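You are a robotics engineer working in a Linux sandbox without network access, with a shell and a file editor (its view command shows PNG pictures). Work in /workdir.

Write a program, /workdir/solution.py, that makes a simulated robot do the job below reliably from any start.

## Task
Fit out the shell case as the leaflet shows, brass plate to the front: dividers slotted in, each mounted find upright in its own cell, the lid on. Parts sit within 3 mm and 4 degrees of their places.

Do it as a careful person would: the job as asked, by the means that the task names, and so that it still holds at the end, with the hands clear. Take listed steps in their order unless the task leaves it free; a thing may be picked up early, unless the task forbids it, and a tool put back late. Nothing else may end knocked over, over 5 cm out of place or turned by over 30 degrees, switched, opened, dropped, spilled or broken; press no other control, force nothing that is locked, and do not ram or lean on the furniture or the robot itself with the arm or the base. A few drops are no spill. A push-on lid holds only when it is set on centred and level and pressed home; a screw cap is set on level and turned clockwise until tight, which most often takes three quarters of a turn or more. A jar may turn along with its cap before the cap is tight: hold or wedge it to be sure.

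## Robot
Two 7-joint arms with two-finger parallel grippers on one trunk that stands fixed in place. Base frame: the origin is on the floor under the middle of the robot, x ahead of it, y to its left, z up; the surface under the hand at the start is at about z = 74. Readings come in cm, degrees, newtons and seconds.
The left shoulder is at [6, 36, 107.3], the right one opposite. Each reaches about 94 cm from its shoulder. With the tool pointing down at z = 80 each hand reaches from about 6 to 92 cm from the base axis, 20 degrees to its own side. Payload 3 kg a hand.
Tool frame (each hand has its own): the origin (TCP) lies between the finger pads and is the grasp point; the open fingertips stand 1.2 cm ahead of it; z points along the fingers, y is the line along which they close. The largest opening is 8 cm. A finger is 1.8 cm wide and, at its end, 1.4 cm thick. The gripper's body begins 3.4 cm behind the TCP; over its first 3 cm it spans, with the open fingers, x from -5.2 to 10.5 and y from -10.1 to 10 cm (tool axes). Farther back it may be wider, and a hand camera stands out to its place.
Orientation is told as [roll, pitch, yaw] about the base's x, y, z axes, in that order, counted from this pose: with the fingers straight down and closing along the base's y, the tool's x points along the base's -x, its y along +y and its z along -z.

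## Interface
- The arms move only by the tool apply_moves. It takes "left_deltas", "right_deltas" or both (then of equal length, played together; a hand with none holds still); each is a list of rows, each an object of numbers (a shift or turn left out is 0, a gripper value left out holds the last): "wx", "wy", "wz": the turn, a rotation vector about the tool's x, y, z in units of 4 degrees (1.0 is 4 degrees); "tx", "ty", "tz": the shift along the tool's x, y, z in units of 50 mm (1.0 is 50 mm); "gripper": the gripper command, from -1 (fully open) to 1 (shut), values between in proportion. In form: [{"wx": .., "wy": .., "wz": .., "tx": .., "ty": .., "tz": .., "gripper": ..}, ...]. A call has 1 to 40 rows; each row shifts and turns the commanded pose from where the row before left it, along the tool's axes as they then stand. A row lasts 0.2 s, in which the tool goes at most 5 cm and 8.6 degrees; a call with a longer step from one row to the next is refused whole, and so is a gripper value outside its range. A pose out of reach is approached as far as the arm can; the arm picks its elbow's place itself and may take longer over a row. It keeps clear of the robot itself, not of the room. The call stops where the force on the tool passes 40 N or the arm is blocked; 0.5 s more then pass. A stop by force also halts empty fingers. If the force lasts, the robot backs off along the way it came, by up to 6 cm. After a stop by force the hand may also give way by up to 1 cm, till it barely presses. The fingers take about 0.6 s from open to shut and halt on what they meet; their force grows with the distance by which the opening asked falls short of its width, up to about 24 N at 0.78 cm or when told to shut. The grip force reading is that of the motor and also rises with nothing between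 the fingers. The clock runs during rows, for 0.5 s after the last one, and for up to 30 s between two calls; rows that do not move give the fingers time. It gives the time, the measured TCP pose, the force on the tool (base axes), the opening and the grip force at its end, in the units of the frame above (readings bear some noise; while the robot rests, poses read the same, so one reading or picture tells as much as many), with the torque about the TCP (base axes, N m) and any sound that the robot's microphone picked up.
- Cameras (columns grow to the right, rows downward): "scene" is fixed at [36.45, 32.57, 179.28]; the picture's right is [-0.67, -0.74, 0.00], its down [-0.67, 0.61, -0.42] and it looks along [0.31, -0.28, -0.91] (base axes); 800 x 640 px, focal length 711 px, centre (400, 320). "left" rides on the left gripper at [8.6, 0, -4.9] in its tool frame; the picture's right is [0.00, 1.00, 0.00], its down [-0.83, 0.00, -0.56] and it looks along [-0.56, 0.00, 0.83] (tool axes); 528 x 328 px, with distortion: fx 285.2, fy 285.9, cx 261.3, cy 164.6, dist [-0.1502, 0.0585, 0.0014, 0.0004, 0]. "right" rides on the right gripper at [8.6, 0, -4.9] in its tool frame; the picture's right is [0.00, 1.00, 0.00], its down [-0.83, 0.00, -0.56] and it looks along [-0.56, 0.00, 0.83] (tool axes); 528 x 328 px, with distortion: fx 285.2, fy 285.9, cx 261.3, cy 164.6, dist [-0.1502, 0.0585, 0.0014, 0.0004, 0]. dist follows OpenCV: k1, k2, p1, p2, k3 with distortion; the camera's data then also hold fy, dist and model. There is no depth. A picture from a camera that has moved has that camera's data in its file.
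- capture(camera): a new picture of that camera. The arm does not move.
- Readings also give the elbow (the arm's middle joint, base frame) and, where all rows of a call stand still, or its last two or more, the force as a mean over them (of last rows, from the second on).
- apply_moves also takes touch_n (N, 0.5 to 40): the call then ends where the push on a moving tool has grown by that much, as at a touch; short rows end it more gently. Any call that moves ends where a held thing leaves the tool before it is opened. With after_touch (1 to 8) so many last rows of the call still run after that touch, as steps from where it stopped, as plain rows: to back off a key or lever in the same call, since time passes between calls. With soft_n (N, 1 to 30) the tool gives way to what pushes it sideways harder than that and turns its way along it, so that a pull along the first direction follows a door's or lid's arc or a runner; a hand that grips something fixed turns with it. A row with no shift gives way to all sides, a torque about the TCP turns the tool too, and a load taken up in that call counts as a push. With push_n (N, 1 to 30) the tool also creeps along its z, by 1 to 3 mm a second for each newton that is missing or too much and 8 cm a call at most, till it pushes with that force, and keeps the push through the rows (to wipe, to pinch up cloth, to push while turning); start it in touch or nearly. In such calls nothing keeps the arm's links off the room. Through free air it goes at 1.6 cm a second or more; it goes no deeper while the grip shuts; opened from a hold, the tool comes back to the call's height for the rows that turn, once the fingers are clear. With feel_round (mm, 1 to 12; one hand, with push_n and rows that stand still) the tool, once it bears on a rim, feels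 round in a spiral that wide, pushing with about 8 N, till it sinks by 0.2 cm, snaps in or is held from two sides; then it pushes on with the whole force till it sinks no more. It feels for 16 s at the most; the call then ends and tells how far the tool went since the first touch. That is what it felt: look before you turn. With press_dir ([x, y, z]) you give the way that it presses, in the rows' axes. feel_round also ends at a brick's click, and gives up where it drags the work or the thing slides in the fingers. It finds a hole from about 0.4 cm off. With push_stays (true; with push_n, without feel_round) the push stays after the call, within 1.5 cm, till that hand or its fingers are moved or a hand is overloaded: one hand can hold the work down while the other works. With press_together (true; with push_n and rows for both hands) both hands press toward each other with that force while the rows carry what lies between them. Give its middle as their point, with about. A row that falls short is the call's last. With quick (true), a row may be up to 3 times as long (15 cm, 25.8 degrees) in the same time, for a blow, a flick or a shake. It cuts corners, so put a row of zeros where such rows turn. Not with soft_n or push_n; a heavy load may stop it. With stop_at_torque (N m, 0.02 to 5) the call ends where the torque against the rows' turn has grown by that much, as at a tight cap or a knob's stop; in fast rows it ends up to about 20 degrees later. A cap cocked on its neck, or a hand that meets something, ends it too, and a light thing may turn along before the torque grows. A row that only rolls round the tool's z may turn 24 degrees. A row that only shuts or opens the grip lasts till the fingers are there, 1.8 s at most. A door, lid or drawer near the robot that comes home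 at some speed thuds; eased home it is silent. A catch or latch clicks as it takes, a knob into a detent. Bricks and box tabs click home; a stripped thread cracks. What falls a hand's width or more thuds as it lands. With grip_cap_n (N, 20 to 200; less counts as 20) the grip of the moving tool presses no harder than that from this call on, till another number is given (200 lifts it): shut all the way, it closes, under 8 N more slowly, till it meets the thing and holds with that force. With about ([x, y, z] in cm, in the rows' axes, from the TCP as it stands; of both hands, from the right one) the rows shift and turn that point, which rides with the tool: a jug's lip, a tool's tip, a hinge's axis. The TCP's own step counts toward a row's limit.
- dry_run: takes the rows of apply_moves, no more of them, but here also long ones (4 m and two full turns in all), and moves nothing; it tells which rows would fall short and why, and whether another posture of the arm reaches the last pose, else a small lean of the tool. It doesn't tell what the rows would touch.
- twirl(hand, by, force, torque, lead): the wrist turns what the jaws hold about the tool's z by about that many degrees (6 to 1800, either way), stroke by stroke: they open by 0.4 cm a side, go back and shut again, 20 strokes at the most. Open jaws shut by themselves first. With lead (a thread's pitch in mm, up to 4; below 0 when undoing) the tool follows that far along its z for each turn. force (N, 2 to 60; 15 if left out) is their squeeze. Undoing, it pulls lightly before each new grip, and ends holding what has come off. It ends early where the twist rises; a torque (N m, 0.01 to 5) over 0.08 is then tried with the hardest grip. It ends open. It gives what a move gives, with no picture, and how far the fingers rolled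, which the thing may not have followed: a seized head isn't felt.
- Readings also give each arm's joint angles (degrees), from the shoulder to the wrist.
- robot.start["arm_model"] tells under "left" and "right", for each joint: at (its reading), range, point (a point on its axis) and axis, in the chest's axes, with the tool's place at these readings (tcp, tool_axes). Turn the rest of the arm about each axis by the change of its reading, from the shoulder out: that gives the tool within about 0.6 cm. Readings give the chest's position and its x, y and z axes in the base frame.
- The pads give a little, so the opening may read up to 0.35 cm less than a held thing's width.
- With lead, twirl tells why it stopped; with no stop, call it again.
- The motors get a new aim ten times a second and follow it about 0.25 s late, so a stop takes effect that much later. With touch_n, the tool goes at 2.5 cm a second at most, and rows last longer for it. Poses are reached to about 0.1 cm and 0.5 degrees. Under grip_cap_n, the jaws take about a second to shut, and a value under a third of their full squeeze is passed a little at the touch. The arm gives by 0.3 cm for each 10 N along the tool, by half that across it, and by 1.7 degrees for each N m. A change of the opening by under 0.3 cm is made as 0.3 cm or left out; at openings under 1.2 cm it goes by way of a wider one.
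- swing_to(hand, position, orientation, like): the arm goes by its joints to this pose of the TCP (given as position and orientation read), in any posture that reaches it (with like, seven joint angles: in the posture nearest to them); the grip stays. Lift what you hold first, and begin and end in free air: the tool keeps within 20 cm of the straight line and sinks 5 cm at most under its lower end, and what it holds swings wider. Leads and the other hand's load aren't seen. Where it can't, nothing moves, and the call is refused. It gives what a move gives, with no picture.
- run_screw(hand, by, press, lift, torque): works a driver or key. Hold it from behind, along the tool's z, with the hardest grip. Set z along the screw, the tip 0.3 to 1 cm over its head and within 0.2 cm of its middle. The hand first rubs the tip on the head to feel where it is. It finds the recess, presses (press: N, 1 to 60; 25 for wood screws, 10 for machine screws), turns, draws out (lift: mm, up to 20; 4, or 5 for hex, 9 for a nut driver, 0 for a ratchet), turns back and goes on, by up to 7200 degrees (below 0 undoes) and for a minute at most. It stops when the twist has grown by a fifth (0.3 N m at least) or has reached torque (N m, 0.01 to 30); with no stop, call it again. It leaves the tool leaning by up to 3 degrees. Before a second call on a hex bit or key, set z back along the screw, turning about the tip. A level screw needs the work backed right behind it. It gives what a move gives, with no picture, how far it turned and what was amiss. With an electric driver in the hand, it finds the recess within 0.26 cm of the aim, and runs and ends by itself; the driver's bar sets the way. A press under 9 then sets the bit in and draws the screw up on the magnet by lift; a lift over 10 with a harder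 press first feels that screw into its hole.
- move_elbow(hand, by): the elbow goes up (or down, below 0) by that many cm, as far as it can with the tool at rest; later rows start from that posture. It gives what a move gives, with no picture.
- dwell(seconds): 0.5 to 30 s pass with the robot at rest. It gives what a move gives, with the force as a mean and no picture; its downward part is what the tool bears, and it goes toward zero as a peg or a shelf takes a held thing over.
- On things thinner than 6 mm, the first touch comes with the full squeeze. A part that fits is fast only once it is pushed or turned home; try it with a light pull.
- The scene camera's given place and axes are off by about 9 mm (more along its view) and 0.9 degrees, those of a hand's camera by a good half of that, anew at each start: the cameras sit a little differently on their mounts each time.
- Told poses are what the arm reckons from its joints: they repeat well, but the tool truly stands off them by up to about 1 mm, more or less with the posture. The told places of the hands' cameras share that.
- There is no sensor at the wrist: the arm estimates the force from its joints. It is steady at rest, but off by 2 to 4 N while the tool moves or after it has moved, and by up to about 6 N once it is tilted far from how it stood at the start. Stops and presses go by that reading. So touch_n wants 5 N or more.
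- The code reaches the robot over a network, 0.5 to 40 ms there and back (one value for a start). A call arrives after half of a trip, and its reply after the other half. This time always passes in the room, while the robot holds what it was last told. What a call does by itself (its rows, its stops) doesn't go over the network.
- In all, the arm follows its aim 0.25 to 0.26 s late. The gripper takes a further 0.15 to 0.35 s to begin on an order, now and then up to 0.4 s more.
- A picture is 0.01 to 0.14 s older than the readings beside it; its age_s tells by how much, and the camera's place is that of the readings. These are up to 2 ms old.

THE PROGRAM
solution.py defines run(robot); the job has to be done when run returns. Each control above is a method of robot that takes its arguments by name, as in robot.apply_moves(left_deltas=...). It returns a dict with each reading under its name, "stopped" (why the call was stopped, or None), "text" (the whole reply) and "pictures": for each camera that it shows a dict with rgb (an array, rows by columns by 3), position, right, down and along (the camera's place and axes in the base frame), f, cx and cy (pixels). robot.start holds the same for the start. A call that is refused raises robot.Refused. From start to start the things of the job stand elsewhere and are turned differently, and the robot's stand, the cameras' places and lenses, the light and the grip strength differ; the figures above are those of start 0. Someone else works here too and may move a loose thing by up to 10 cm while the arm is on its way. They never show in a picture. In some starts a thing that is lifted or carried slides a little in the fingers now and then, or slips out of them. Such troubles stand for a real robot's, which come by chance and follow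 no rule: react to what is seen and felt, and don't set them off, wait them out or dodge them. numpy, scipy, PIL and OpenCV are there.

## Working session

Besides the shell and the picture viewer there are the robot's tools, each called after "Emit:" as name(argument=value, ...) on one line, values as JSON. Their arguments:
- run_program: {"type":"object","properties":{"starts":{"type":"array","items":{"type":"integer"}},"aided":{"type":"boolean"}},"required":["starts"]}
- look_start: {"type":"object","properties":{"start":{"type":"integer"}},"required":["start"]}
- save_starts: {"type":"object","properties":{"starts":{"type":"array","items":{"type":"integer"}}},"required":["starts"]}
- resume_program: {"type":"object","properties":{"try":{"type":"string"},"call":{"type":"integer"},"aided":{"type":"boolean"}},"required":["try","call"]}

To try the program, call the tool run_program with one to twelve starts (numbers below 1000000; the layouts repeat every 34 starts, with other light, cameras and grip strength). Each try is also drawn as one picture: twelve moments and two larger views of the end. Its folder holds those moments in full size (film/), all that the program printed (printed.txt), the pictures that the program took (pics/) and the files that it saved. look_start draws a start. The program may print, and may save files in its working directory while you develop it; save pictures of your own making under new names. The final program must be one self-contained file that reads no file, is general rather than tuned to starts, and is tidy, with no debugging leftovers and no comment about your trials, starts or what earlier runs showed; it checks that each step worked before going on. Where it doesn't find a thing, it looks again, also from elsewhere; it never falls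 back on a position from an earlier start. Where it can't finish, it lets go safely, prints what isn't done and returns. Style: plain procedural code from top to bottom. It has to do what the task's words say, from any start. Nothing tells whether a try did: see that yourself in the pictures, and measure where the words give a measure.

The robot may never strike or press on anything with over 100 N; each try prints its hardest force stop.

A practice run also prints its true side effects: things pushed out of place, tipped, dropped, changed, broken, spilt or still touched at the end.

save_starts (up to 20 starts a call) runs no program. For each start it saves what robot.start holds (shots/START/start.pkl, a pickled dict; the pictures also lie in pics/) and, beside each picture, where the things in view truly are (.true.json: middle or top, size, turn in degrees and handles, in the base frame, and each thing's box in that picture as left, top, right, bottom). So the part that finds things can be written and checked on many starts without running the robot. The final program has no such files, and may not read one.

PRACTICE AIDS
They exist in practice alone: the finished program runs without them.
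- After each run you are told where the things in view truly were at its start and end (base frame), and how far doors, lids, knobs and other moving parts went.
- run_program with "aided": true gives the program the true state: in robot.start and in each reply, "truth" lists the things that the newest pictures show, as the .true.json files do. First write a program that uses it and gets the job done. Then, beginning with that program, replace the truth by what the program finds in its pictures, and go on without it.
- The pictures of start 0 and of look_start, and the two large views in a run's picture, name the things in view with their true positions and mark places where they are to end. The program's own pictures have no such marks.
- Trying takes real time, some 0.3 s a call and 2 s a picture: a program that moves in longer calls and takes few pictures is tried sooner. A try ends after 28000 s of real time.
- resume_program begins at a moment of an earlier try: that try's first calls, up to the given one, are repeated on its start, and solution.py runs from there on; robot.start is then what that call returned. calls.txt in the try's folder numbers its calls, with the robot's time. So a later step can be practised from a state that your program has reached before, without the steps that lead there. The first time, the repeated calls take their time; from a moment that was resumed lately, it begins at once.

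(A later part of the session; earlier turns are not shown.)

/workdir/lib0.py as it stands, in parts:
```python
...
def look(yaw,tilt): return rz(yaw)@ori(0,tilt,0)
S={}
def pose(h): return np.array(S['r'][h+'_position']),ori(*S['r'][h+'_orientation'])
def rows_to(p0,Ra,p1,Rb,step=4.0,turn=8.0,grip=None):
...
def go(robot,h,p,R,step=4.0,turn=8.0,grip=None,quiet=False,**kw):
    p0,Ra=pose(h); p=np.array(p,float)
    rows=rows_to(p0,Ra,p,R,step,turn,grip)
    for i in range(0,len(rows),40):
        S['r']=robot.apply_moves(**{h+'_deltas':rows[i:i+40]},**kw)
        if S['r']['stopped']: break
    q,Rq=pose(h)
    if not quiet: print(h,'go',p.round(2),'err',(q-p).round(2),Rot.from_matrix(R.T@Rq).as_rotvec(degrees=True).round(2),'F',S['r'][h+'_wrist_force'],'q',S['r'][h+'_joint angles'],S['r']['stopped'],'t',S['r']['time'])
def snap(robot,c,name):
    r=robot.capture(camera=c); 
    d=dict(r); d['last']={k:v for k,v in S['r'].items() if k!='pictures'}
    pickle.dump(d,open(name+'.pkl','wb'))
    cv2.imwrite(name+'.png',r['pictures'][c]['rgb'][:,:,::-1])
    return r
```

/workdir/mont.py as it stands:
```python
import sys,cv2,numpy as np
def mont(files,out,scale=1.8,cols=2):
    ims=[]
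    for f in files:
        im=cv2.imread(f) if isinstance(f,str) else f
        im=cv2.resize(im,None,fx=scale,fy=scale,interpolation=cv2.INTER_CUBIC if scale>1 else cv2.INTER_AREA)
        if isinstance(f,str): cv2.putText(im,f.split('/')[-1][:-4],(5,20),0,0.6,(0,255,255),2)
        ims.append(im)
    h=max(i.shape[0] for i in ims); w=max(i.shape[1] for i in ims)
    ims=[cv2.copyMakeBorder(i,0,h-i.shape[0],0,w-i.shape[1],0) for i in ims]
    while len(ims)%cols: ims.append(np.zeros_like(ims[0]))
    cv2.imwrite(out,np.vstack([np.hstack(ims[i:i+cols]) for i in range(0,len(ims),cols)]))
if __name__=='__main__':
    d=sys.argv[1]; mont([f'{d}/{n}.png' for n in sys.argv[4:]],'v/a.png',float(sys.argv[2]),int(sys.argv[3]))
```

View /workdir/v/a.png

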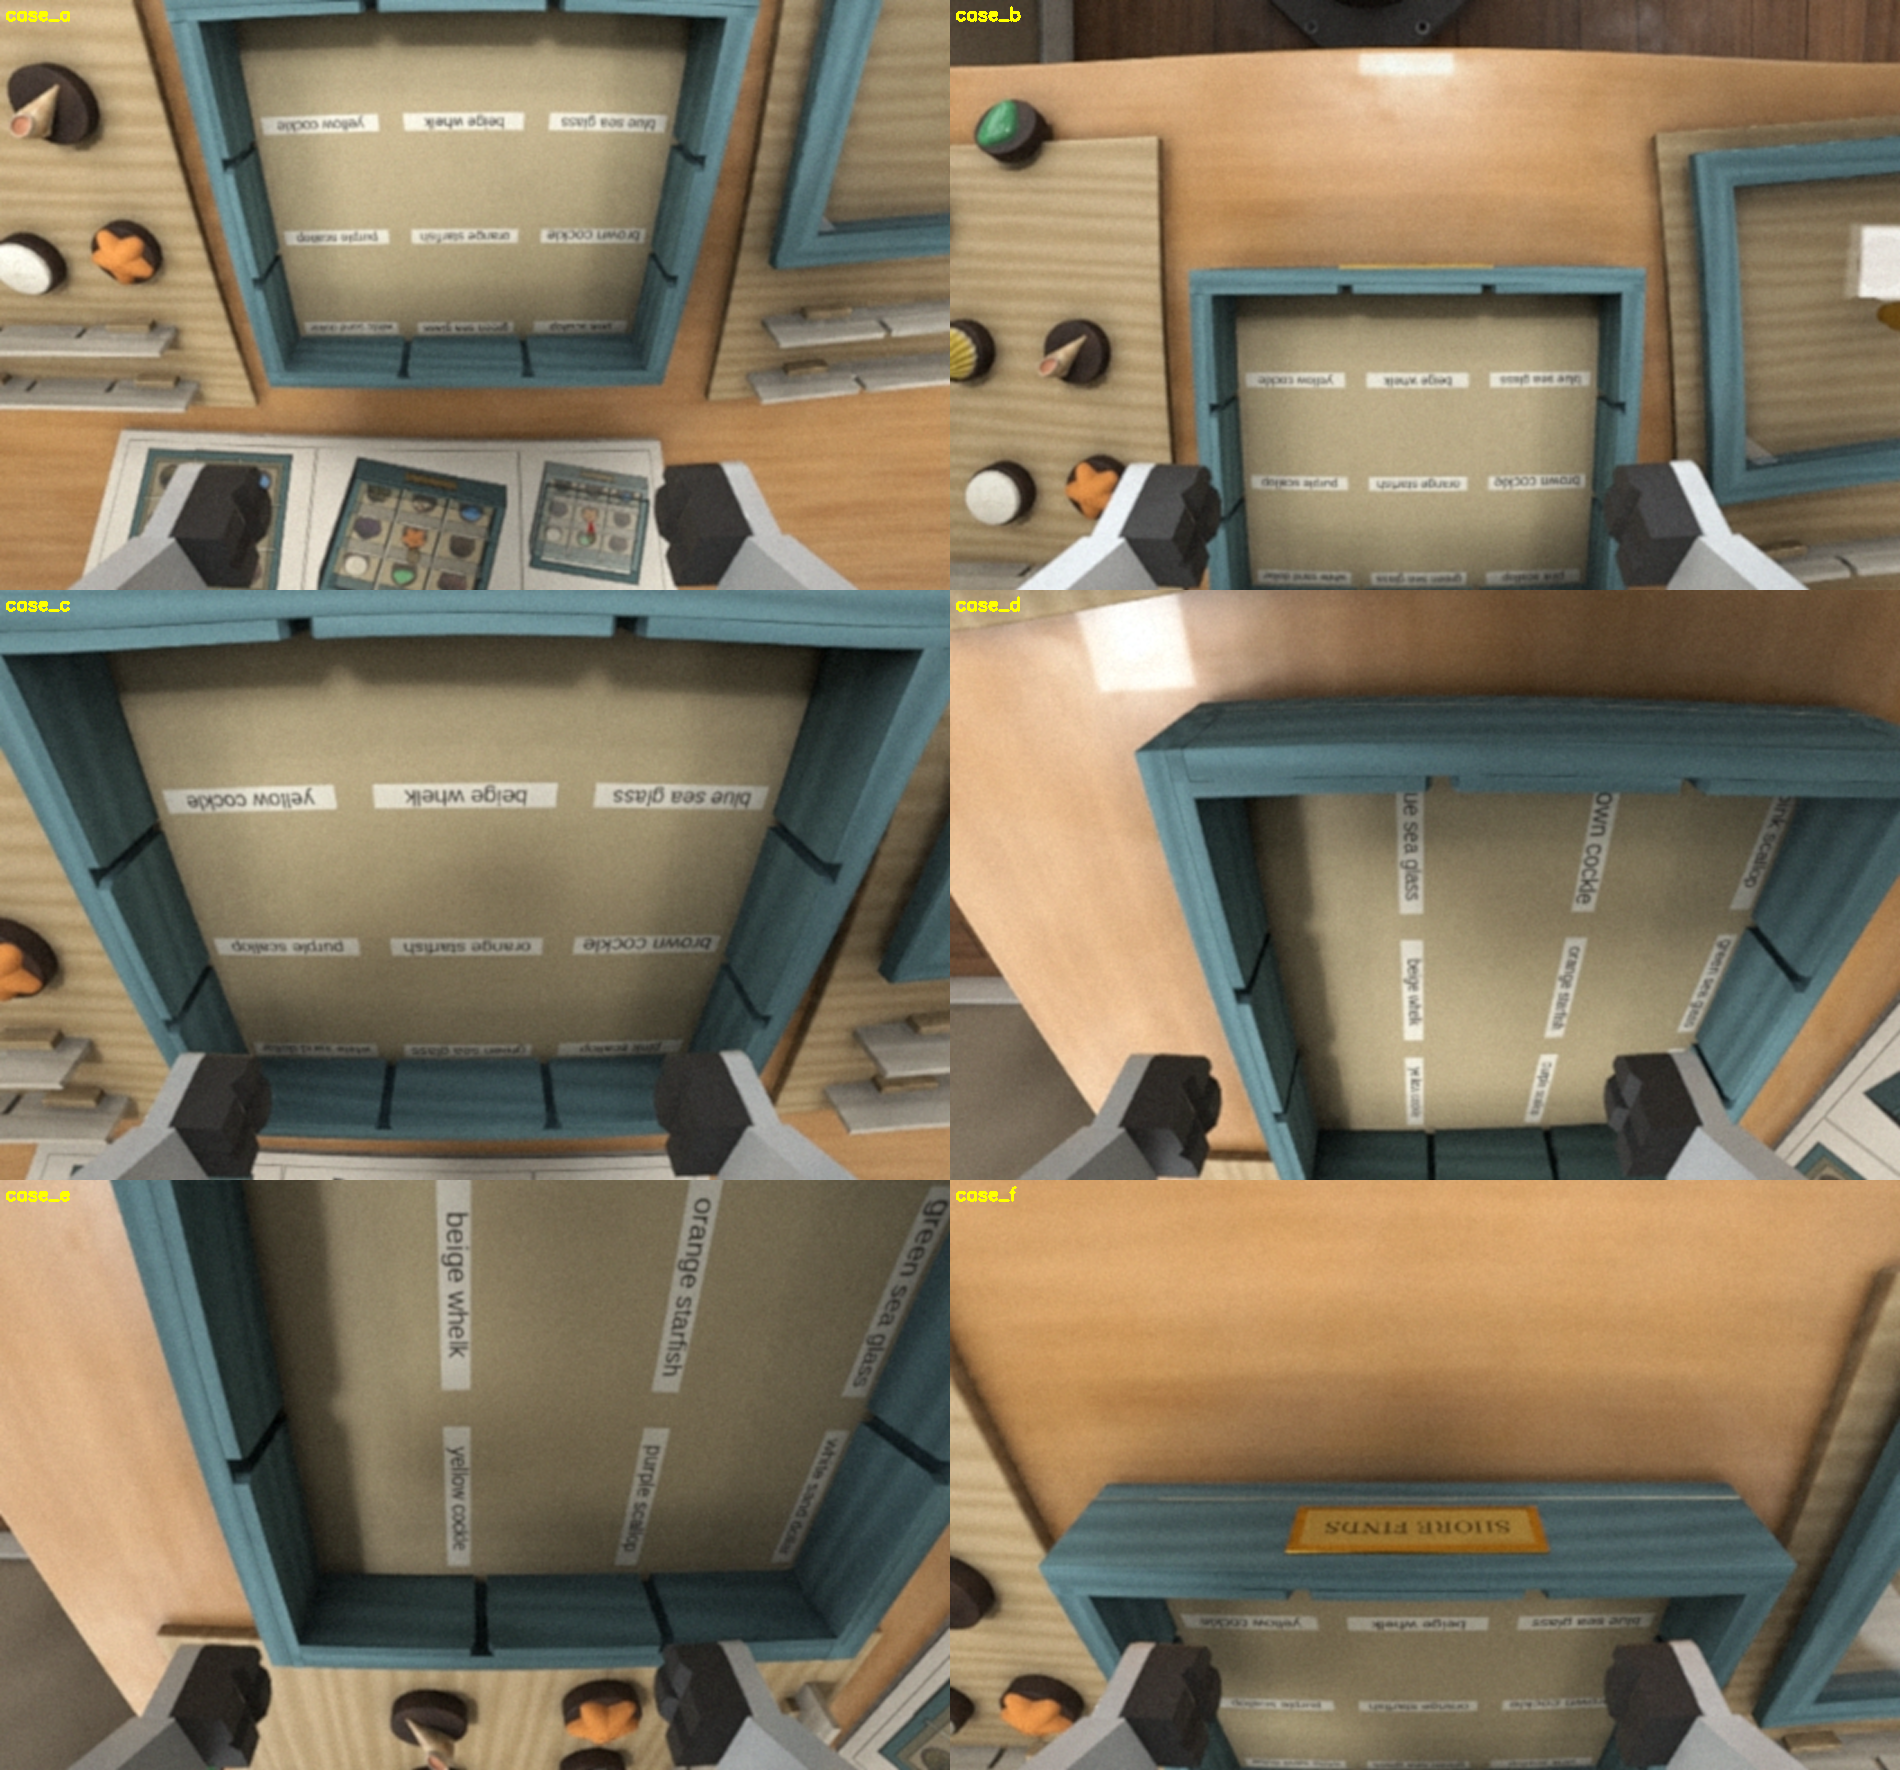

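```bash
cd /workdir; python3 mont.py runs/004_start0 1.7 2 long_a long_b long_c short_a lid_a lid_b; cp v/a.png v/b.png;  python3 mont.py runs/004_start0 1.7 2 finds_a finds_b finds_c leaf_a hand_a hand_b
```

```text
(no output)
```

View /workdir/v/b.png

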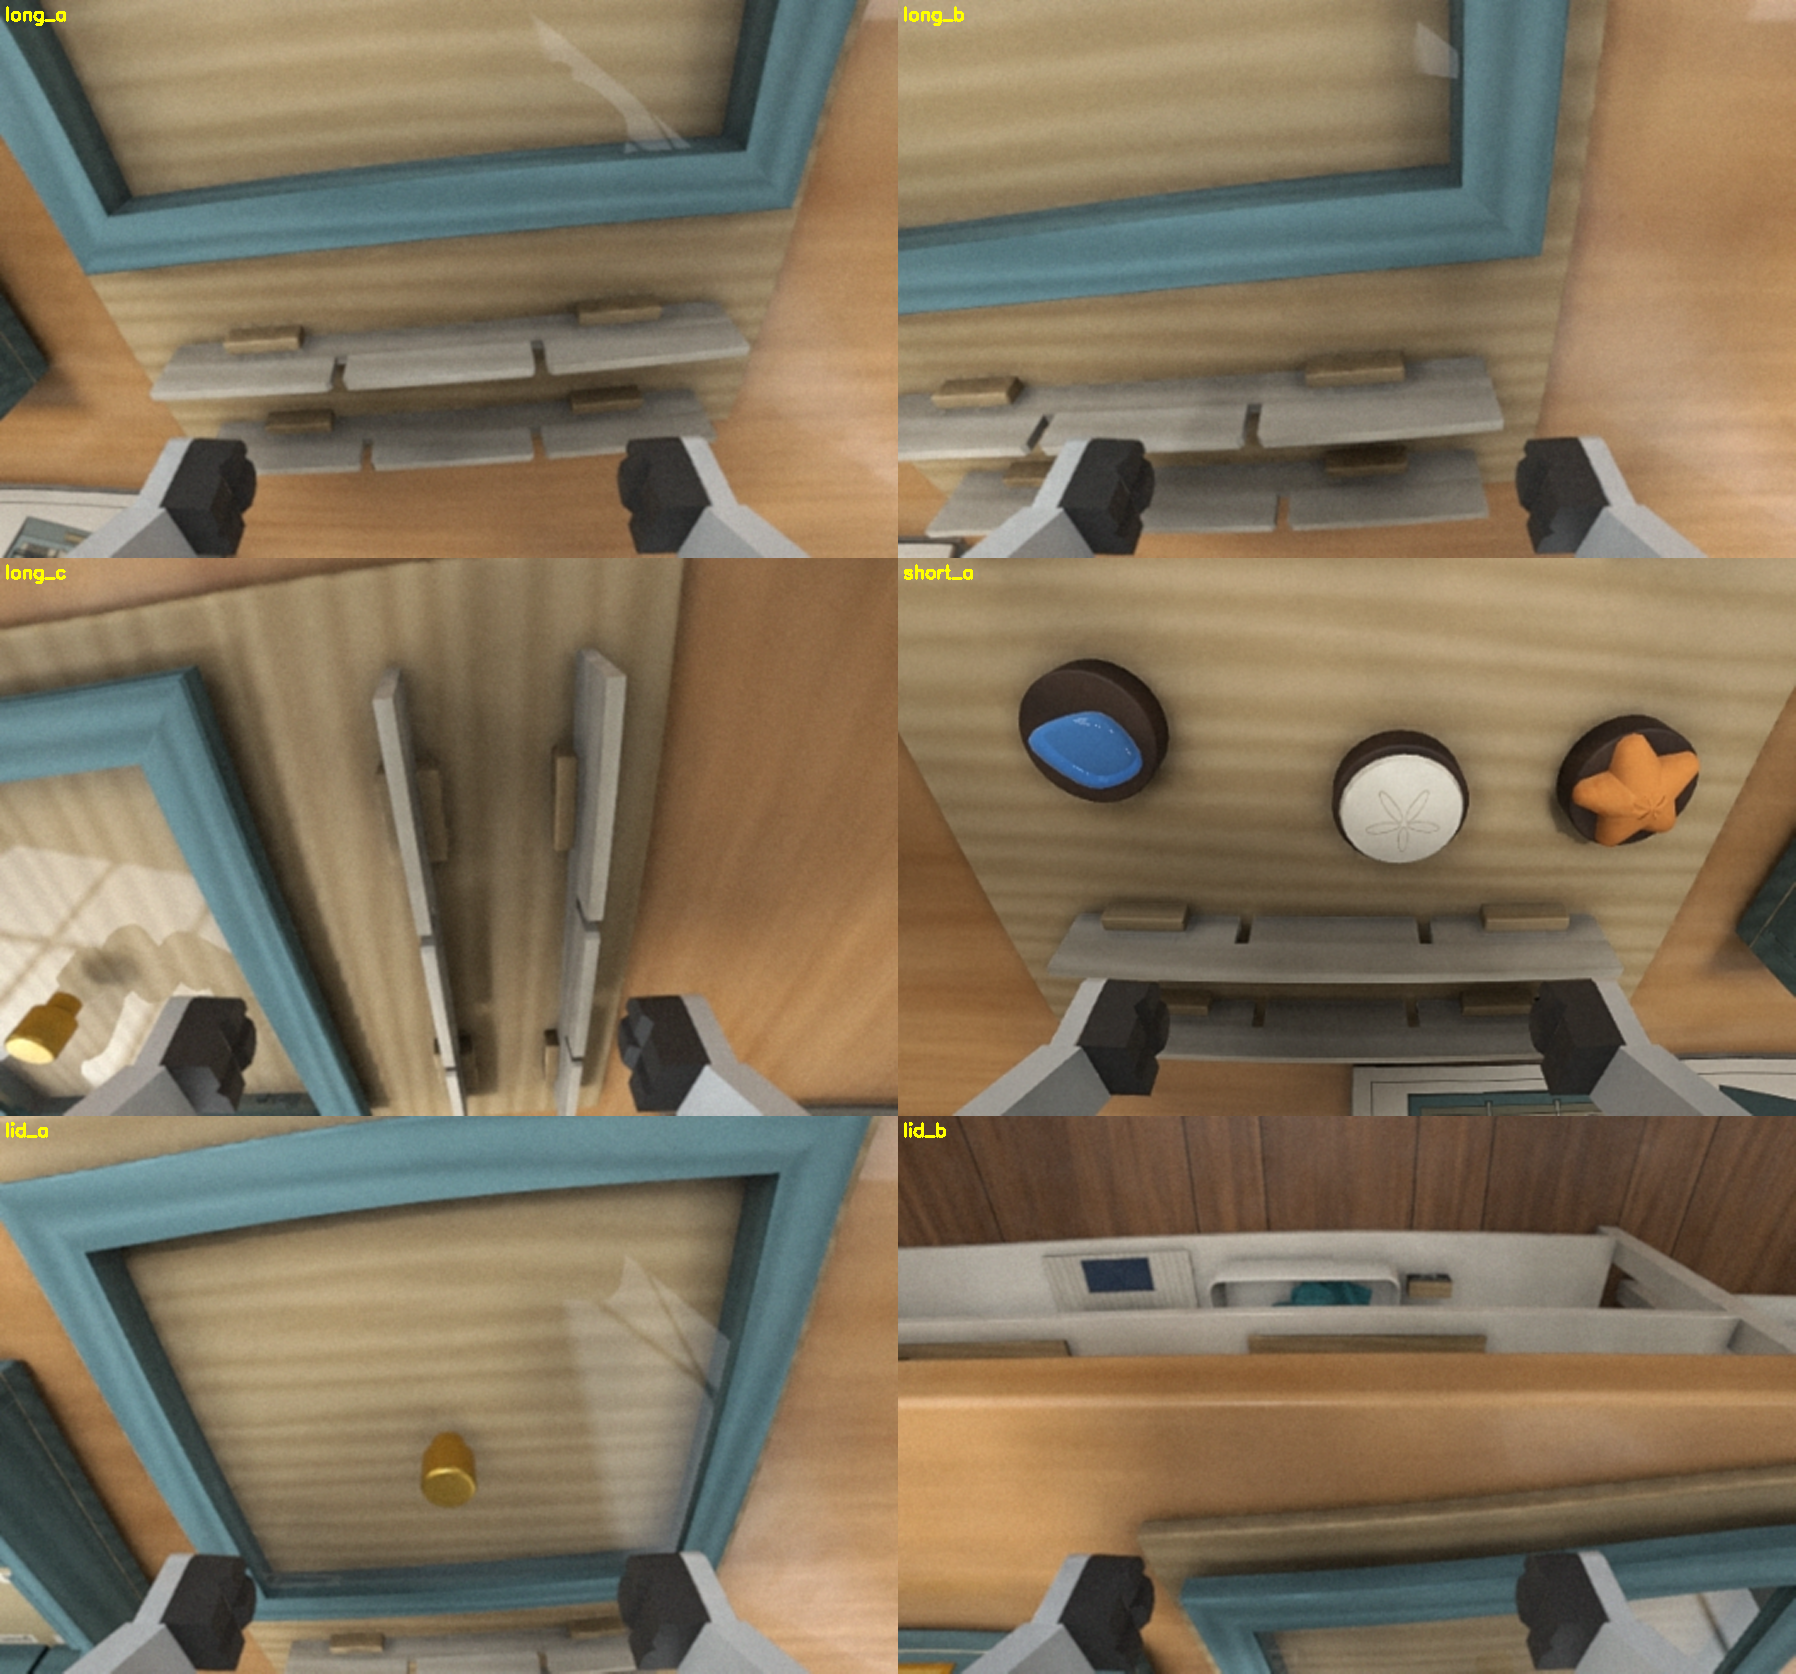

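View /workdir/v/a.png

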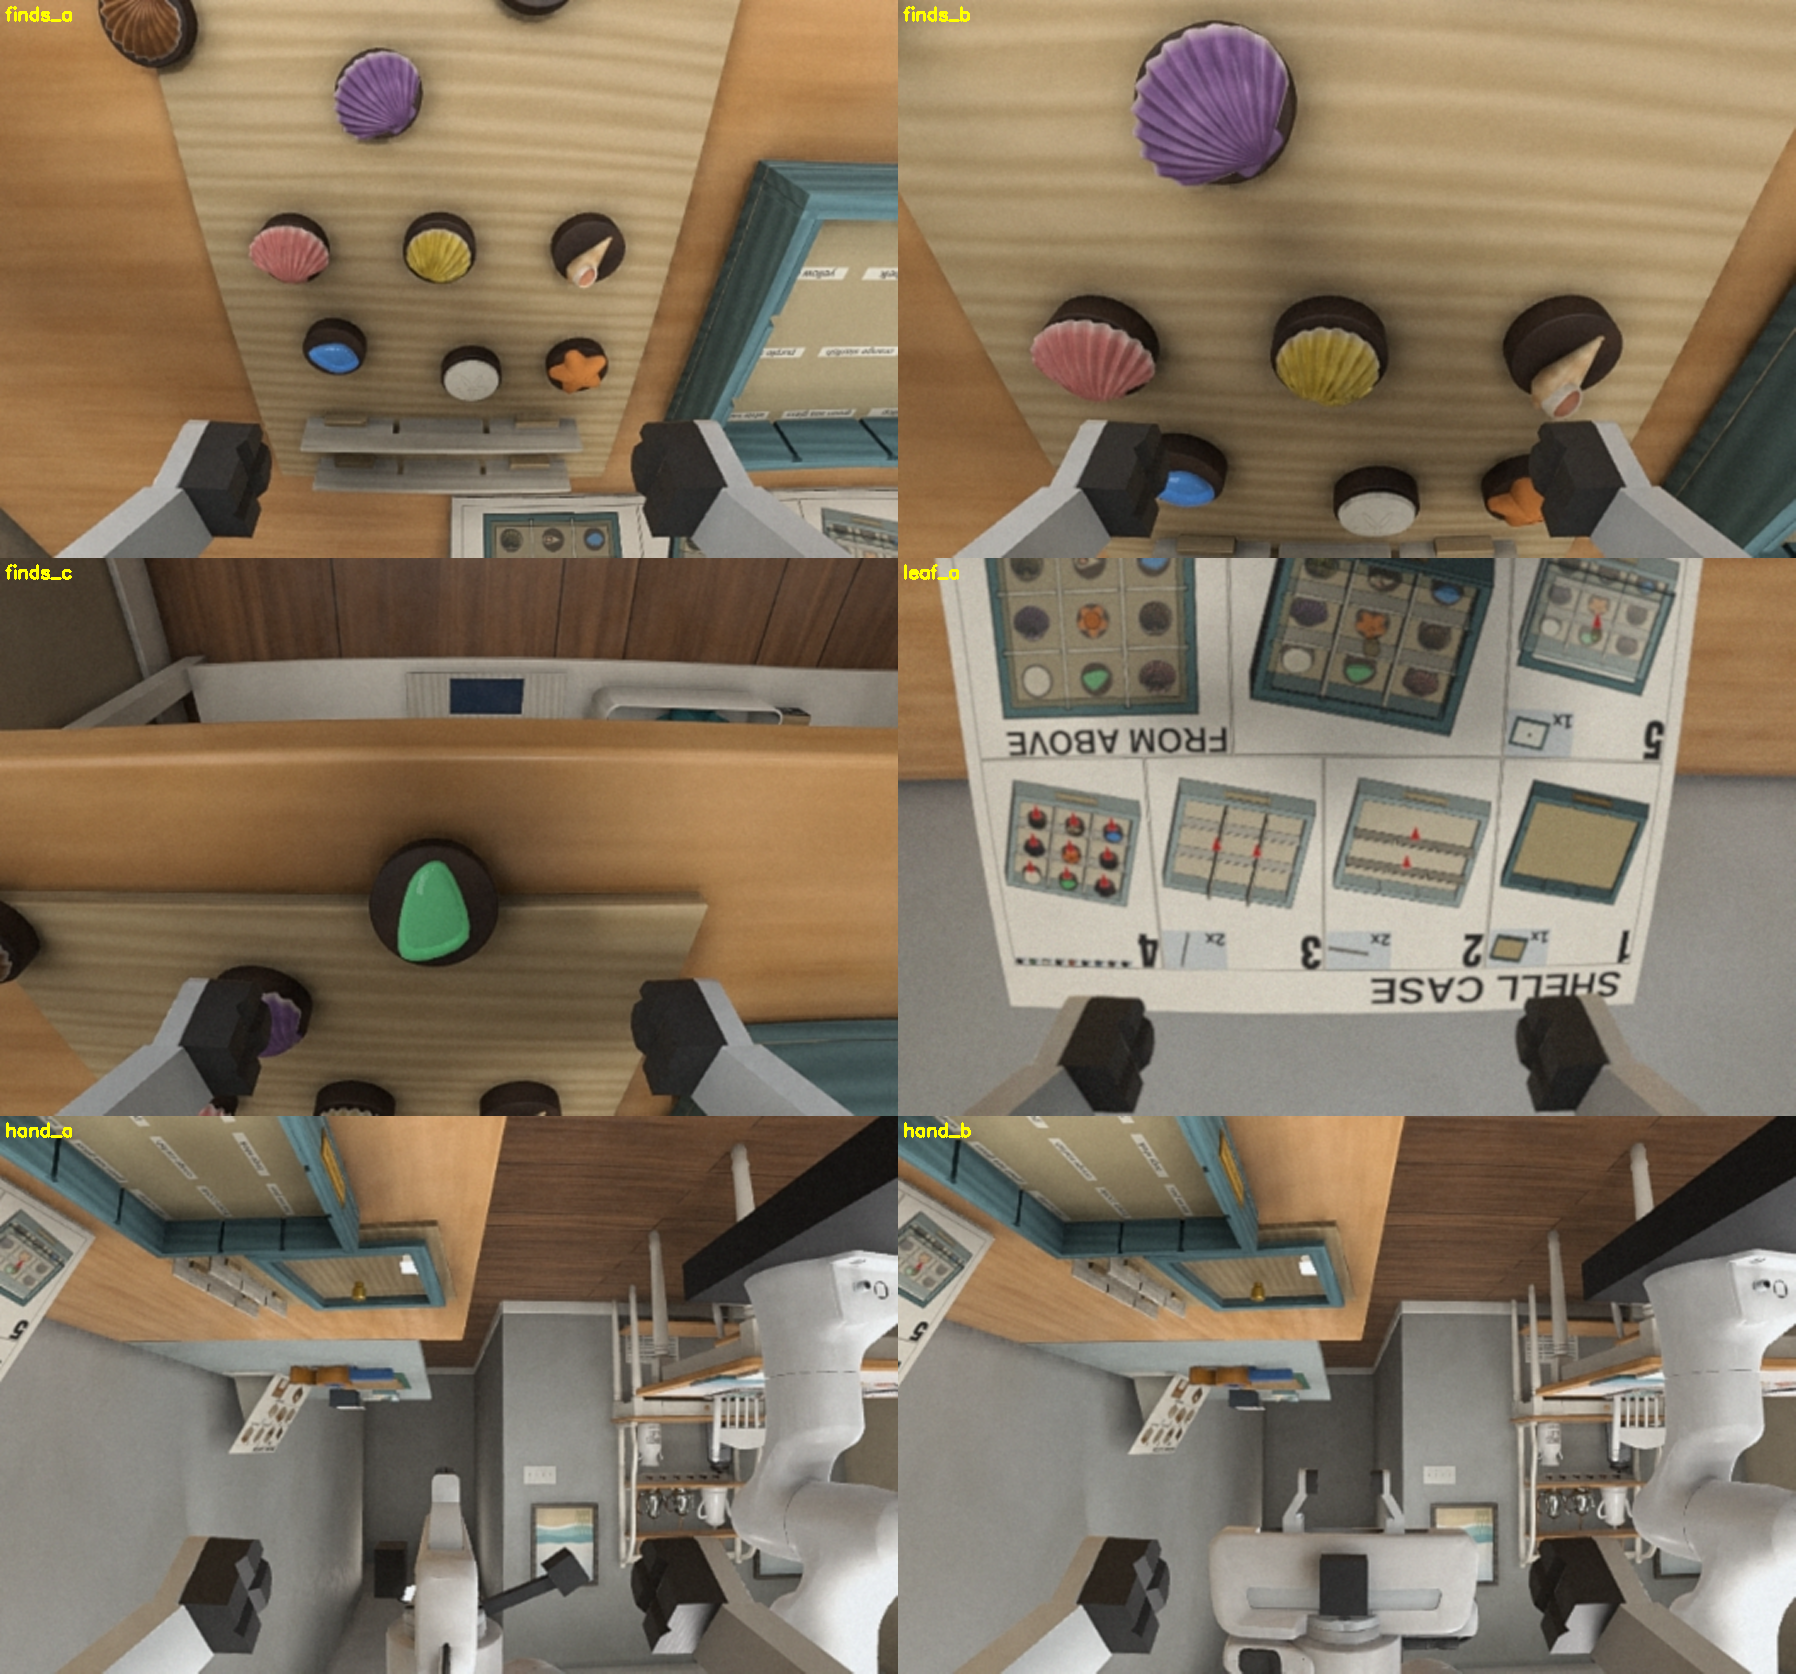

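```bash
cd /workdir; cat > cam.py <<'E'
import numpy as np, cv2, pickle
def load(f):
    d=pickle.load(open(f,'rb')); c=list(d['pictures'].values())[0]; c['last']=d.get('last'); c['truth']=d.get('truth'); return c
def axes(c): return np.array([c['right'],c['down'],c['along']])
def proj(c,P):
    q=(np.asarray(P,float)-c['position'])@axes(c).T
    x=q[...,0]/q[...,2]; y=q[...,1]/q[...,2]
    if 'dist' in c:
        k1,k2,p1,p2,k3=c['dist']; r=x*x+y*y; g=1+k1*r+k2*r*r+k3*r**3
        x,y=x*g+2*p1*x*y+p2*(r+2*x*x), y*g+p1*(r+2*y*y)+2*p2*x*y
    return np.stack([c['f']*x+c['cx'],c.get('fy',c['f'])*y+c['cy']],-1)
def plane(c,o,u,v,w,h,res):
    a,b=np.meshgrid(np.arange(w)*res,np.arange(h)*res)
    P=np.array(o,float)+a[...,None]*np.array(u,float)+b[...,None]*np.array(v,float)
    m=proj(c,P).astype(np.float32)
    return cv2.remap(c['rgb'],m[...,0],m[...,1],cv2.INTER_CUBIC)[:,:,::-1].copy()
def grid(im,res,step=1.0,o=(0,0),sg=(1,1)):
    im=im.copy(); ov=im.copy()
    for i in np.arange(0,im.shape[1]*res,step):
        cv2.line(ov,(int(round(i/res)),0),(int(round(i/res)),im.shape[0]),(0,255,255),1); cv2.putText(im,'%g'%round(o[0]+sg[0]*i,2),(int(i/res)+2,12),0,0.4,(0,0,255),1)
    for i in np.arange(0,im.shape[0]*res,step):
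        cv2.line(ov,(0,int(round(i/res))),(im.shape[1],int(round(i/res))),(0,255,255),1); cv2.putText(im,'%g'%round(o[1]+sg[1]*i,2),(2,int(i/res)-2),0,0.4,(0,0,255),1)
    return cv2.addWeighted(im,0.75,ov,0.25,0)
E
python3 -c "
from cam import *
a=load('runs/004_start0/hand_a.pkl'); b=load('runs/004_start0/hand_b.pkl')
print(a['last']['left_position'],a['position'],b['last']['left_finger_gap'])
i1=grid(plane(a,[55-13,14-4,100+14],[1,0,0],[0,0,-1],840,680,0.025),0.025,1,(-13,14),(1,-1))
i2=grid(plane(b,[55-12,14,100+14],[1,0,0],[0,0,-1],960,680,0.025),0.025,1,(-12,14),(1,-1))
i1=grid(plane(a,[55-13,14,100+14],[1,0,0],[0,0,-1],840,680,0.025),0.025,1,(-13,14),(1,-1))
cv2.imwrite('v/a.png',np.hstack([i1,i2]))
"
```

```text
[55.01, 14.02, 100.0] [ 55.12 -23.36  96.6 ] 4.0
```

View /workdir/v/a.png

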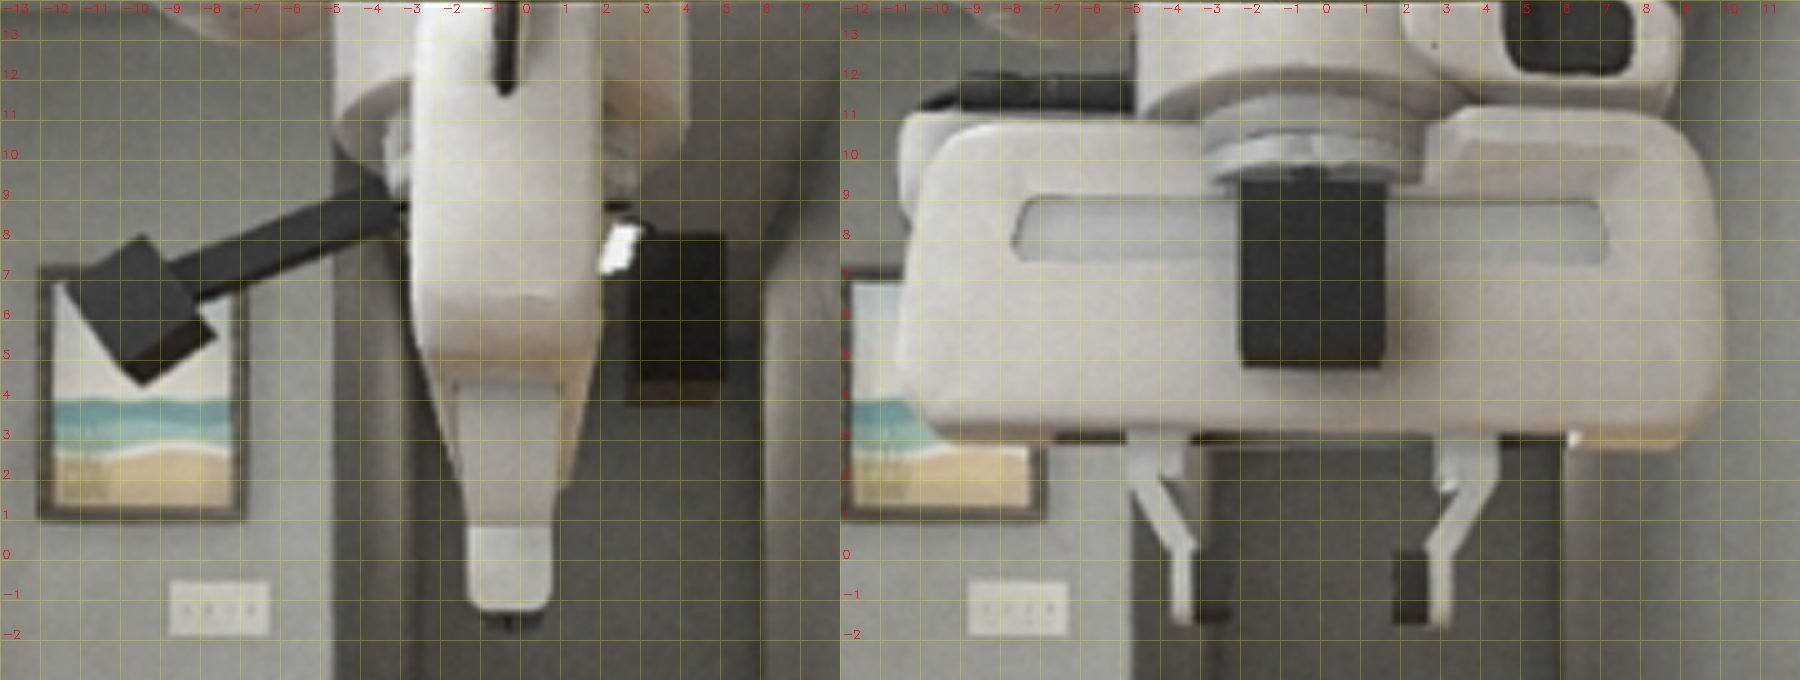

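```bash
cd /workdir; python3 -c "
from cam import *
a=load('runs/004_start0/case_a.pkl');b=load('runs/004_start0/case_b.pkl')
r=0.028
f=lambda c,z: grid(plane(c,[73.8+12,9.5+13,z],[0,-1,0],[-1,0,0],930,860,r),r,1,(-13,12),(1,-1))
cv2.imwrite('v/a.png',np.hstack([f(a,74.6),f(b,78.6)]))
"
```

```text
(no output)
```

View /workdir/v/a.png

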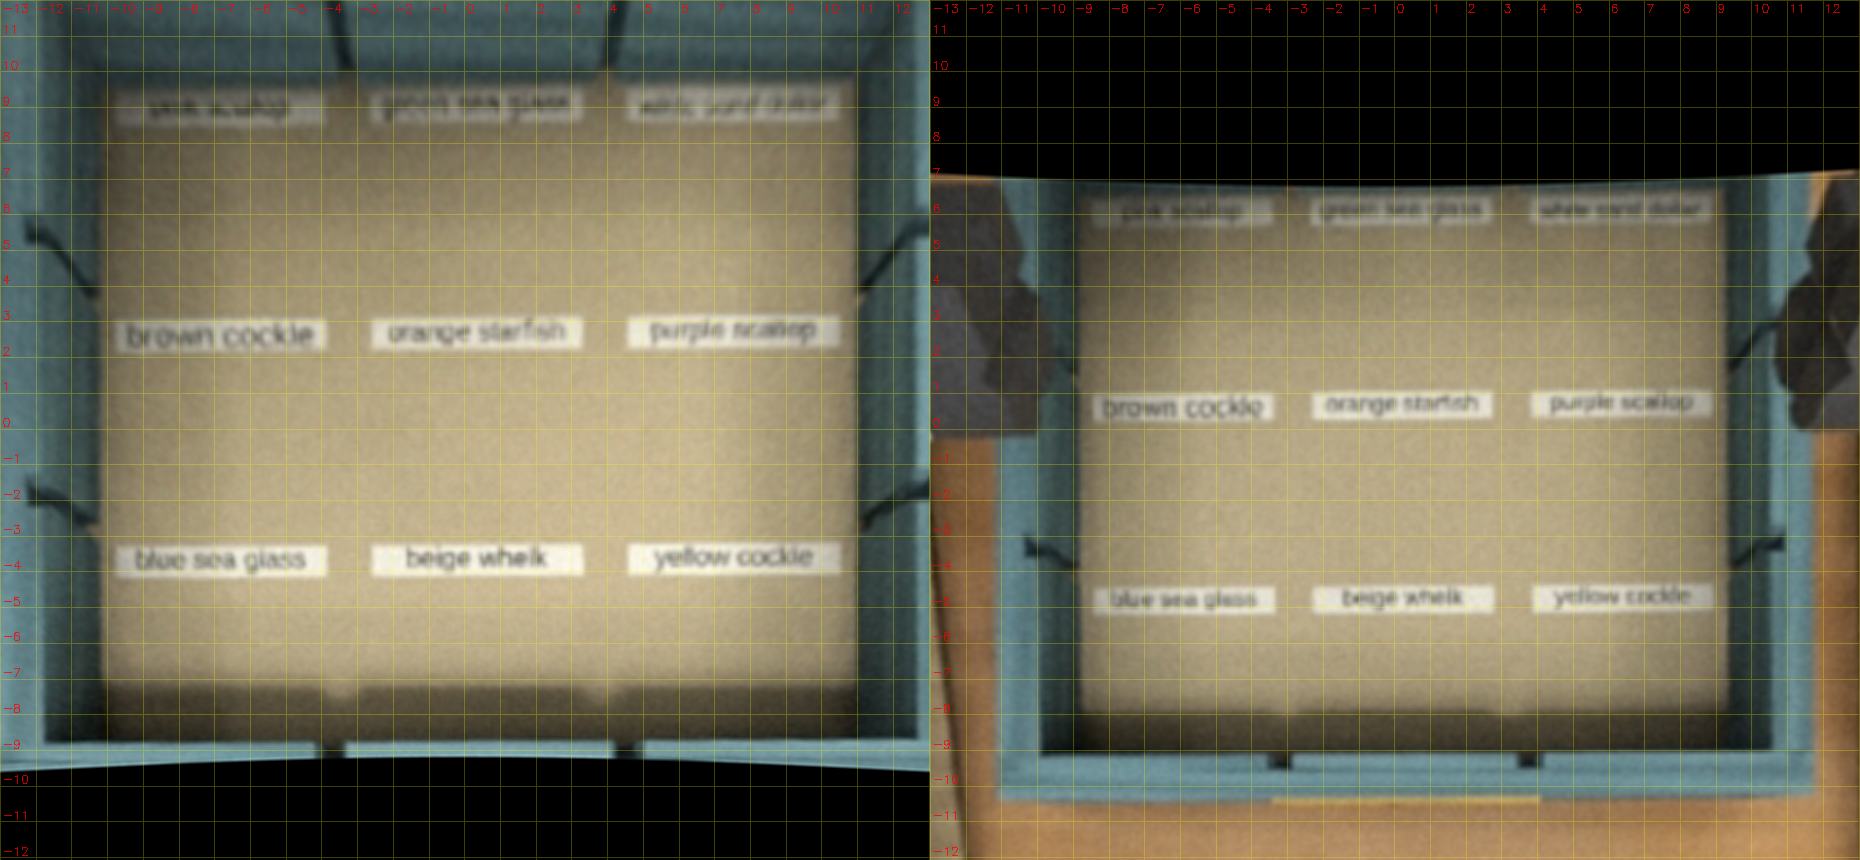

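```bash
cd /workdir; cat >> lib0.py <<'E'
def still(robot,h,n=2,grip=None):
    r={} if grip is None else {'gripper':grip}
    S['r']=robot.apply_moves(**{h+'_deltas':[dict(r,tx=0.0)]*n}); return S['r']
def tru(*names):
    for t in S['r'].get('truth') or []:
        if any(n in t['name'] for n in names): print('   T',t['name'],t['centre'],t['yaw'],t['tilt'])
def view(robot,h,name,target,dist,yaw,tilt):
    R=look(yaw,tilt); al=R@np.array([-0.562,0,0.827]); c=np.array(target)-al*dist
    go(robot,h,c-R@np.array([8.6,0,-4.9]),R,quiet=True); still(robot,h); snap(robot,h,name)
E
cat > e2.py <<'E'
def run(robot):
    S['r']=robot.start
    C=[73.0,9.5,76]
    for h,home in (('left',[50,35,100]),('right',[50,-35,100])):
        s=1 if h=='left' else -1
        k=0
        for yaw,tilt,dist in ((0,0,26),(0,15,24),(0,-15,22),(45*s,0,24),(-45*s,0,24),(-90*s,0,26),(-90*s,15,24),(-135*s,-10,26),(-180*s,-10,26),(-180*s,0,20),(-90*s,0,18),(0,0,18)):
            view(robot,h,f'{h}_cal{k}',C,dist,yaw,tilt); k+=1
        go(robot,h,home,look(0,0))
    h='left'
    view(robot,h,'leaf_b',[97,0,81],17,0,-20)
    go(robot,h,[70,15,95],look(0,0))
    for i in range(3):
        still(robot,h); print('still',S['r']['left_position'],S['r']['left_orientation'])
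    for i in range(6):
        S['r']=robot.apply_moves(left_deltas=[{'tx':-0.01}]); print('step .05',S['r']['left_position'],S['r']['left_orientation'])
    for i in range(4):
        S['r']=robot.apply_moves(left_deltas=[{'wz':0.05}]); print('turn .2',S['r']['left_position'],S['r']['left_orientation'])
    for i in range(4): go(robot,h,[72,12,85],look(0,0),grip=1.0)
    print(S['r']['left_finger_gap'],S['r']['left_grasp_force']); snap(robot,h,'shut')
    for p in ([72,12],[73,20.4],[58,12]):
        go(robot,h,p+[81],look(0,0),quiet=True)
        go(robot,h,p+[74.5],look(0,0),step=0.2,touch_n=6); still(robot,h,3); print(S['r']['left_position'],S['r']['left_wrist_force'])
        go(robot,h,p+[82],look(0,0),quiet=True)
    go(robot,h,[68,9.5,82],look(0,0),quiet=True);go(robot,h,[68,9.5,78.5],look(0,0),quiet=True)
    go(robot,h,[64,9.5,78.5],look(0,0),step=0.2,touch_n=12); snap(robot,h,'pushed'); 
    go(robot,h,[68,9.5,78.5],look(0,0)); go(robot,h,[68,9.5,85],look(0,0),quiet=True)
    go(robot,h,[78,53.5,85],look(0,0),quiet=True); go(robot,h,[78,54.5,75.5],look(0,0),quiet=True)
    go(robot,h,[78,51,75.5],look(0,0),step=0.2,touch_n=12)
    go(robot,h,[78,55,76],look(0,0),quiet=True); go(robot,h,[60,45,100],look(0,0),quiet=True)
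E
cat lib0.py e2.py > solution.py
```

```text
(no output)
```

Emit:
run_program(starts=[0])

```text
start 0: the program ran to its end; ended at 139 s after 119 calls; force stops 0; side effects: none; picture: runs/005_start0/film.png
truly, at the start (base frame, cm): long divider middle [81.1, 39.0, 76.1], turned -84.0 degrees; short divider middle [82.6, -18.5, 76.1], turned -90.0 degrees; long divider middle [85.9, 39.5, 76.1], turned -84.0 degrees; short divider middle [87.4, -18.5, 76.1], turned -90.0 degrees; mounted pink scallop middle [68.3, -26.3, 75.8], turned -90.0 degrees; mounted green sea glass middle [55.1, -14.5, 75.4], turned -27.0 degrees; mounted white sand dollar middle [77.3, -16.6, 75.7], turned 2.0 degrees; mounted brown cockle middle [56.9, -30.8, 75.9], turned 47.0 degrees; mounted orange starfish middle [76.7, -10.0, 75.8], turned -107.0 degrees; mounted purple scallop middle [60.4, -21.1, 75.8], turned -44.0 degrees; mounted blue sea glass middle [75.2, -24.9, 75.6], turned -112.0 degrees; mounted beige whelk middle [68.3, -10.7, 76.1], turned -44.0 degrees; mounted yellow cockle middle [68.3, -18.5, 75.9], turned -113.0 degrees; glazed case lid middle [66.2, 37.4, 76.5], turned -84.0 degrees; mounted shell board middle [72.8, -18.5, 74.8], turned -90.0 degrees; shell case middle [73.8, 9.5, 76.3], turned -90.0 degrees
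truly, at the end (base frame, cm): long divider middle [80.5, 36.8, 76.1], turned -87.0 degrees; short divider middle [82.6, -18.5, 76.1], turned -90.0 degrees; long divider middle [85.3, 37.0, 76.1], turned -87.0 degrees; short divider middle [87.4, -18.5, 76.1], turned -90.0 degrees; mounted pink scallop middle [68.3, -26.3, 75.8], turned -90.0 degrees; mounted green sea glass middle [55.1, -14.5, 75.4], turned -27.0 degrees; mounted white sand dollar middle [77.3, -16.6, 75.7], turned 2.0 degrees; mounted brown cockle middle [56.9, -30.8, 75.9], turned 47.0 degrees; mounted orange starfish middle [76.7, -10.0, 75.8], turned -107.0 degrees; mounted purple scallop middle [60.4, -21.1, 75.8], turned -44.0 degrees; mounted blue sea glass middle [75.2, -24.9, 75.6], turned -112.0 degrees; mounted beige whelk middle [68.3, -10.7, 76.1], turned -44.0 degrees; mounted yellow cockle middle [68.3, -18.5, 75.9], turned -113.0 degrees; glazed case lid middle [65.5, 36.0, 76.5], turned -87.0 degrees; case lid board middle [70.7, 36.2, 74.8], turned -87.0 degrees; mounted shell board middle [72.8, -18.5, 74.8], turned -90.0 degrees
.92, 94.96] [0.1, -0.1, 0.0]
step .05 [70.09, 15.02, 94.94] [0.1, -0.1, 0.0]
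step .05 [70.08, 15.02, 94.93] [0.1, -0.1, 0.0]
step .05 [70.16, 14.92, 94.95] [0.1, -0.1, 0.0]
step .05 [70.22, 14.99, 94.96] [0.1, -0.1, 0.0]
step .05 [70.29, 14.96, 94.95] [0.1, -0.1, 0.0]
step .05 [70.29, 14.96, 94.95] [0.1, -0.1, 0.0]
turn .2 [70.3, 14.96, 94.95] [0.1, -0.1, 0.0]
turn .2 [70.29, 14.96, 94.95] [0.1, -0.1, -0.5]
turn .2 [70.3, 14.96, 94.95] [0.1, -0.1, -0.5]
turn .2 [70.29, 14.96, 94.95] [0.1, -0.1, -0.5]
left go [72. 12. 85.] err [ 0.01 -0.01 -0.03] [ 0.2 -0.1  0.3] F [0.5, 0.0, 0.4] q [21.2, 42.2, -1.5, 89.7, 1.6, 48.0, 18.8] None t 92.2
left go [72. 12. 85.] err [ 0.03 -0.04  0.09] [-0.2  0.3 -0.2] F [0.1, 0.1, 0.3] q [21.5, 42.3, -1.8, 89.2, 1.5, 48.8, 19.4] None t 93.0
left go [72. 12. 85.] err [-0.05  0.08 -0.02] [ 0.2 -0.1  0.3] F [1.4, -0.1, 0.5] q [21.2, 42.0, -1.5, 90.1, 1.6, 47.8, 18.8] None t 93.7
left go [72. 12. 85.] err [ 0.04 -0.07 -0.03] [-0.2 -0.4 -0.2] F [0.4, 0.4, -0.1] q [21.7, 42.2, -1.9, 89.8, 1.3, 47.7, 19.6] None t 94.4
0.0 18.8
left go [72.  12.  74.5] err [-0.01  0.03  1.92] [ 0.   0.3 -0.2] F [0.0, -1.1, 0.3] q [21.1, 51.7, -1.3, 86.8, 1.7, 41.9, 19.2] stopped in row 25 (left hand): the force on the tool changed by as much as was asked; the commanded pose now lies on the row's line, as far along as the tool got t 100.9
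[71.99, 12.03, 76.42] [-0.3, -1.1, -0.2]
left go [73.  20.4 74.5] err [ 0.02 -0.02  5.34] [0.2 0.  0.3] F [0.0, -0.1, 1.2] q [14.6, 45.4, -1.7, 92.8, 2.2, 41.8, 11.5] stopped in row 9 (left hand): the force on the tool changed by as much as was asked; the commanded pose now lies on the row's line, as far along as the tool got t 106.5
[73.02, 20.38, 79.84] [0.0, 0.0, 1.3]
left go [58.  12.  74.5] err [ 0.03 -0.06  0.73] [0.1 0.1 0.4] F [0.0, -0.3, 0.1] q [25.2, 36.6, -0.3, 119.6, 0.8, 23.8, 23.8] stopped in row 33 (left hand): the force on the tool changed by as much as was asked; the commanded pose now lies on the row's line, as far along as the tool got t 117.1
[58.04, 11.94, 75.22] [0.1, -0.4, 0.3]
left go [64.   9.5 78.5] err [ 0.1   0.01 -0.07] [-0.2 -0.2 -0.1] F [3.7, -0.7, 0.9] q [25.3, 40.0, -0.7, 105.8, 0.3, 34.1, 24.6] None t 125.7
left go [68.   9.5 78.5] err [-0.11 -0.02 -0.06] [0.1 0.3 0.4] F [-1.0, -0.5, 1.0] q [23.4, 44.8, -0.2, 96.4, 0.7, 39.1, 22.2] None t 126.5
left go [78.  51.  75.5] err [-0.13 -0.04 -0.05] [-0.  -0.4 -0.1] F [-0.6, 1.7, 0.6] q [-9.1, 58.3, -3.6, 76.0, 4.5, 45.5, -14.0] None t 136.0
```

```bash
cd /workdir; head -8 runs/005_start0/printed.txt; ls runs/005_start0/film; python3 -c "
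import cv2
im=cv2.imread('runs/005_start0/film.png'); print(im.shape)
l=cv2.imread('runs/005_start0/leaf_b.png')[::-1,::-1]
cv2.imwrite('v/b.png',cv2.resize(l,None,fx=2.6,fy=2.6,interpolation=cv2.INTER_CUBIC))
"
```

```text
left go [ 50.  35. 100.] err [-0.16  0.03 -0.13] [-0.1 -0.2  0.1] F [-0.5, -2.3, -0.7] q [10.1, -13.3, -8.8, 144.9, -2.8, 48.1, 3.3] None t 36.7
right go [ 50. -35. 100.] err [ 0.05 -0.02  0.05] [0.  0.  0.3] F [-0.1, -0.4, 1.5] q [8.3, -13.0, -7.0, 144.2, -2.0, 48.7, 3.1] None t 72.1
left go [70. 15. 95.] err [ 0.1  -0.1  -0.04] [-0.1 -0.1 -0. ] F [-0.2, -1.0, 0.0] q [20.4, 28.9, -2.5, 96.1, 1.3, 54.9, 17.5] None t 79.7
still [70.0, 14.93, 94.95] [0.1, -0.1, 0.0]
still [70.01, 14.92, 94.95] [0.1, -0.1, 0.0]
still [70.01, 14.92, 94.96] [0.1, -0.1, 0.0]
step .05 [70.09, 15.02, 94.94] [0.1, -0.1, 0.0]
step .05 [70.08, 15.02, 94.93] [0.1, -0.1, 0.0]
00_0s.png
01_13s.png
02_24s.png
03_37s.png
04_47s.png
05_59s.png
06_72s.png
07_85s.png
08_95s.png
09_106s.png
10_126s.png
11_139s.png
(1000, 1280, 3)
```

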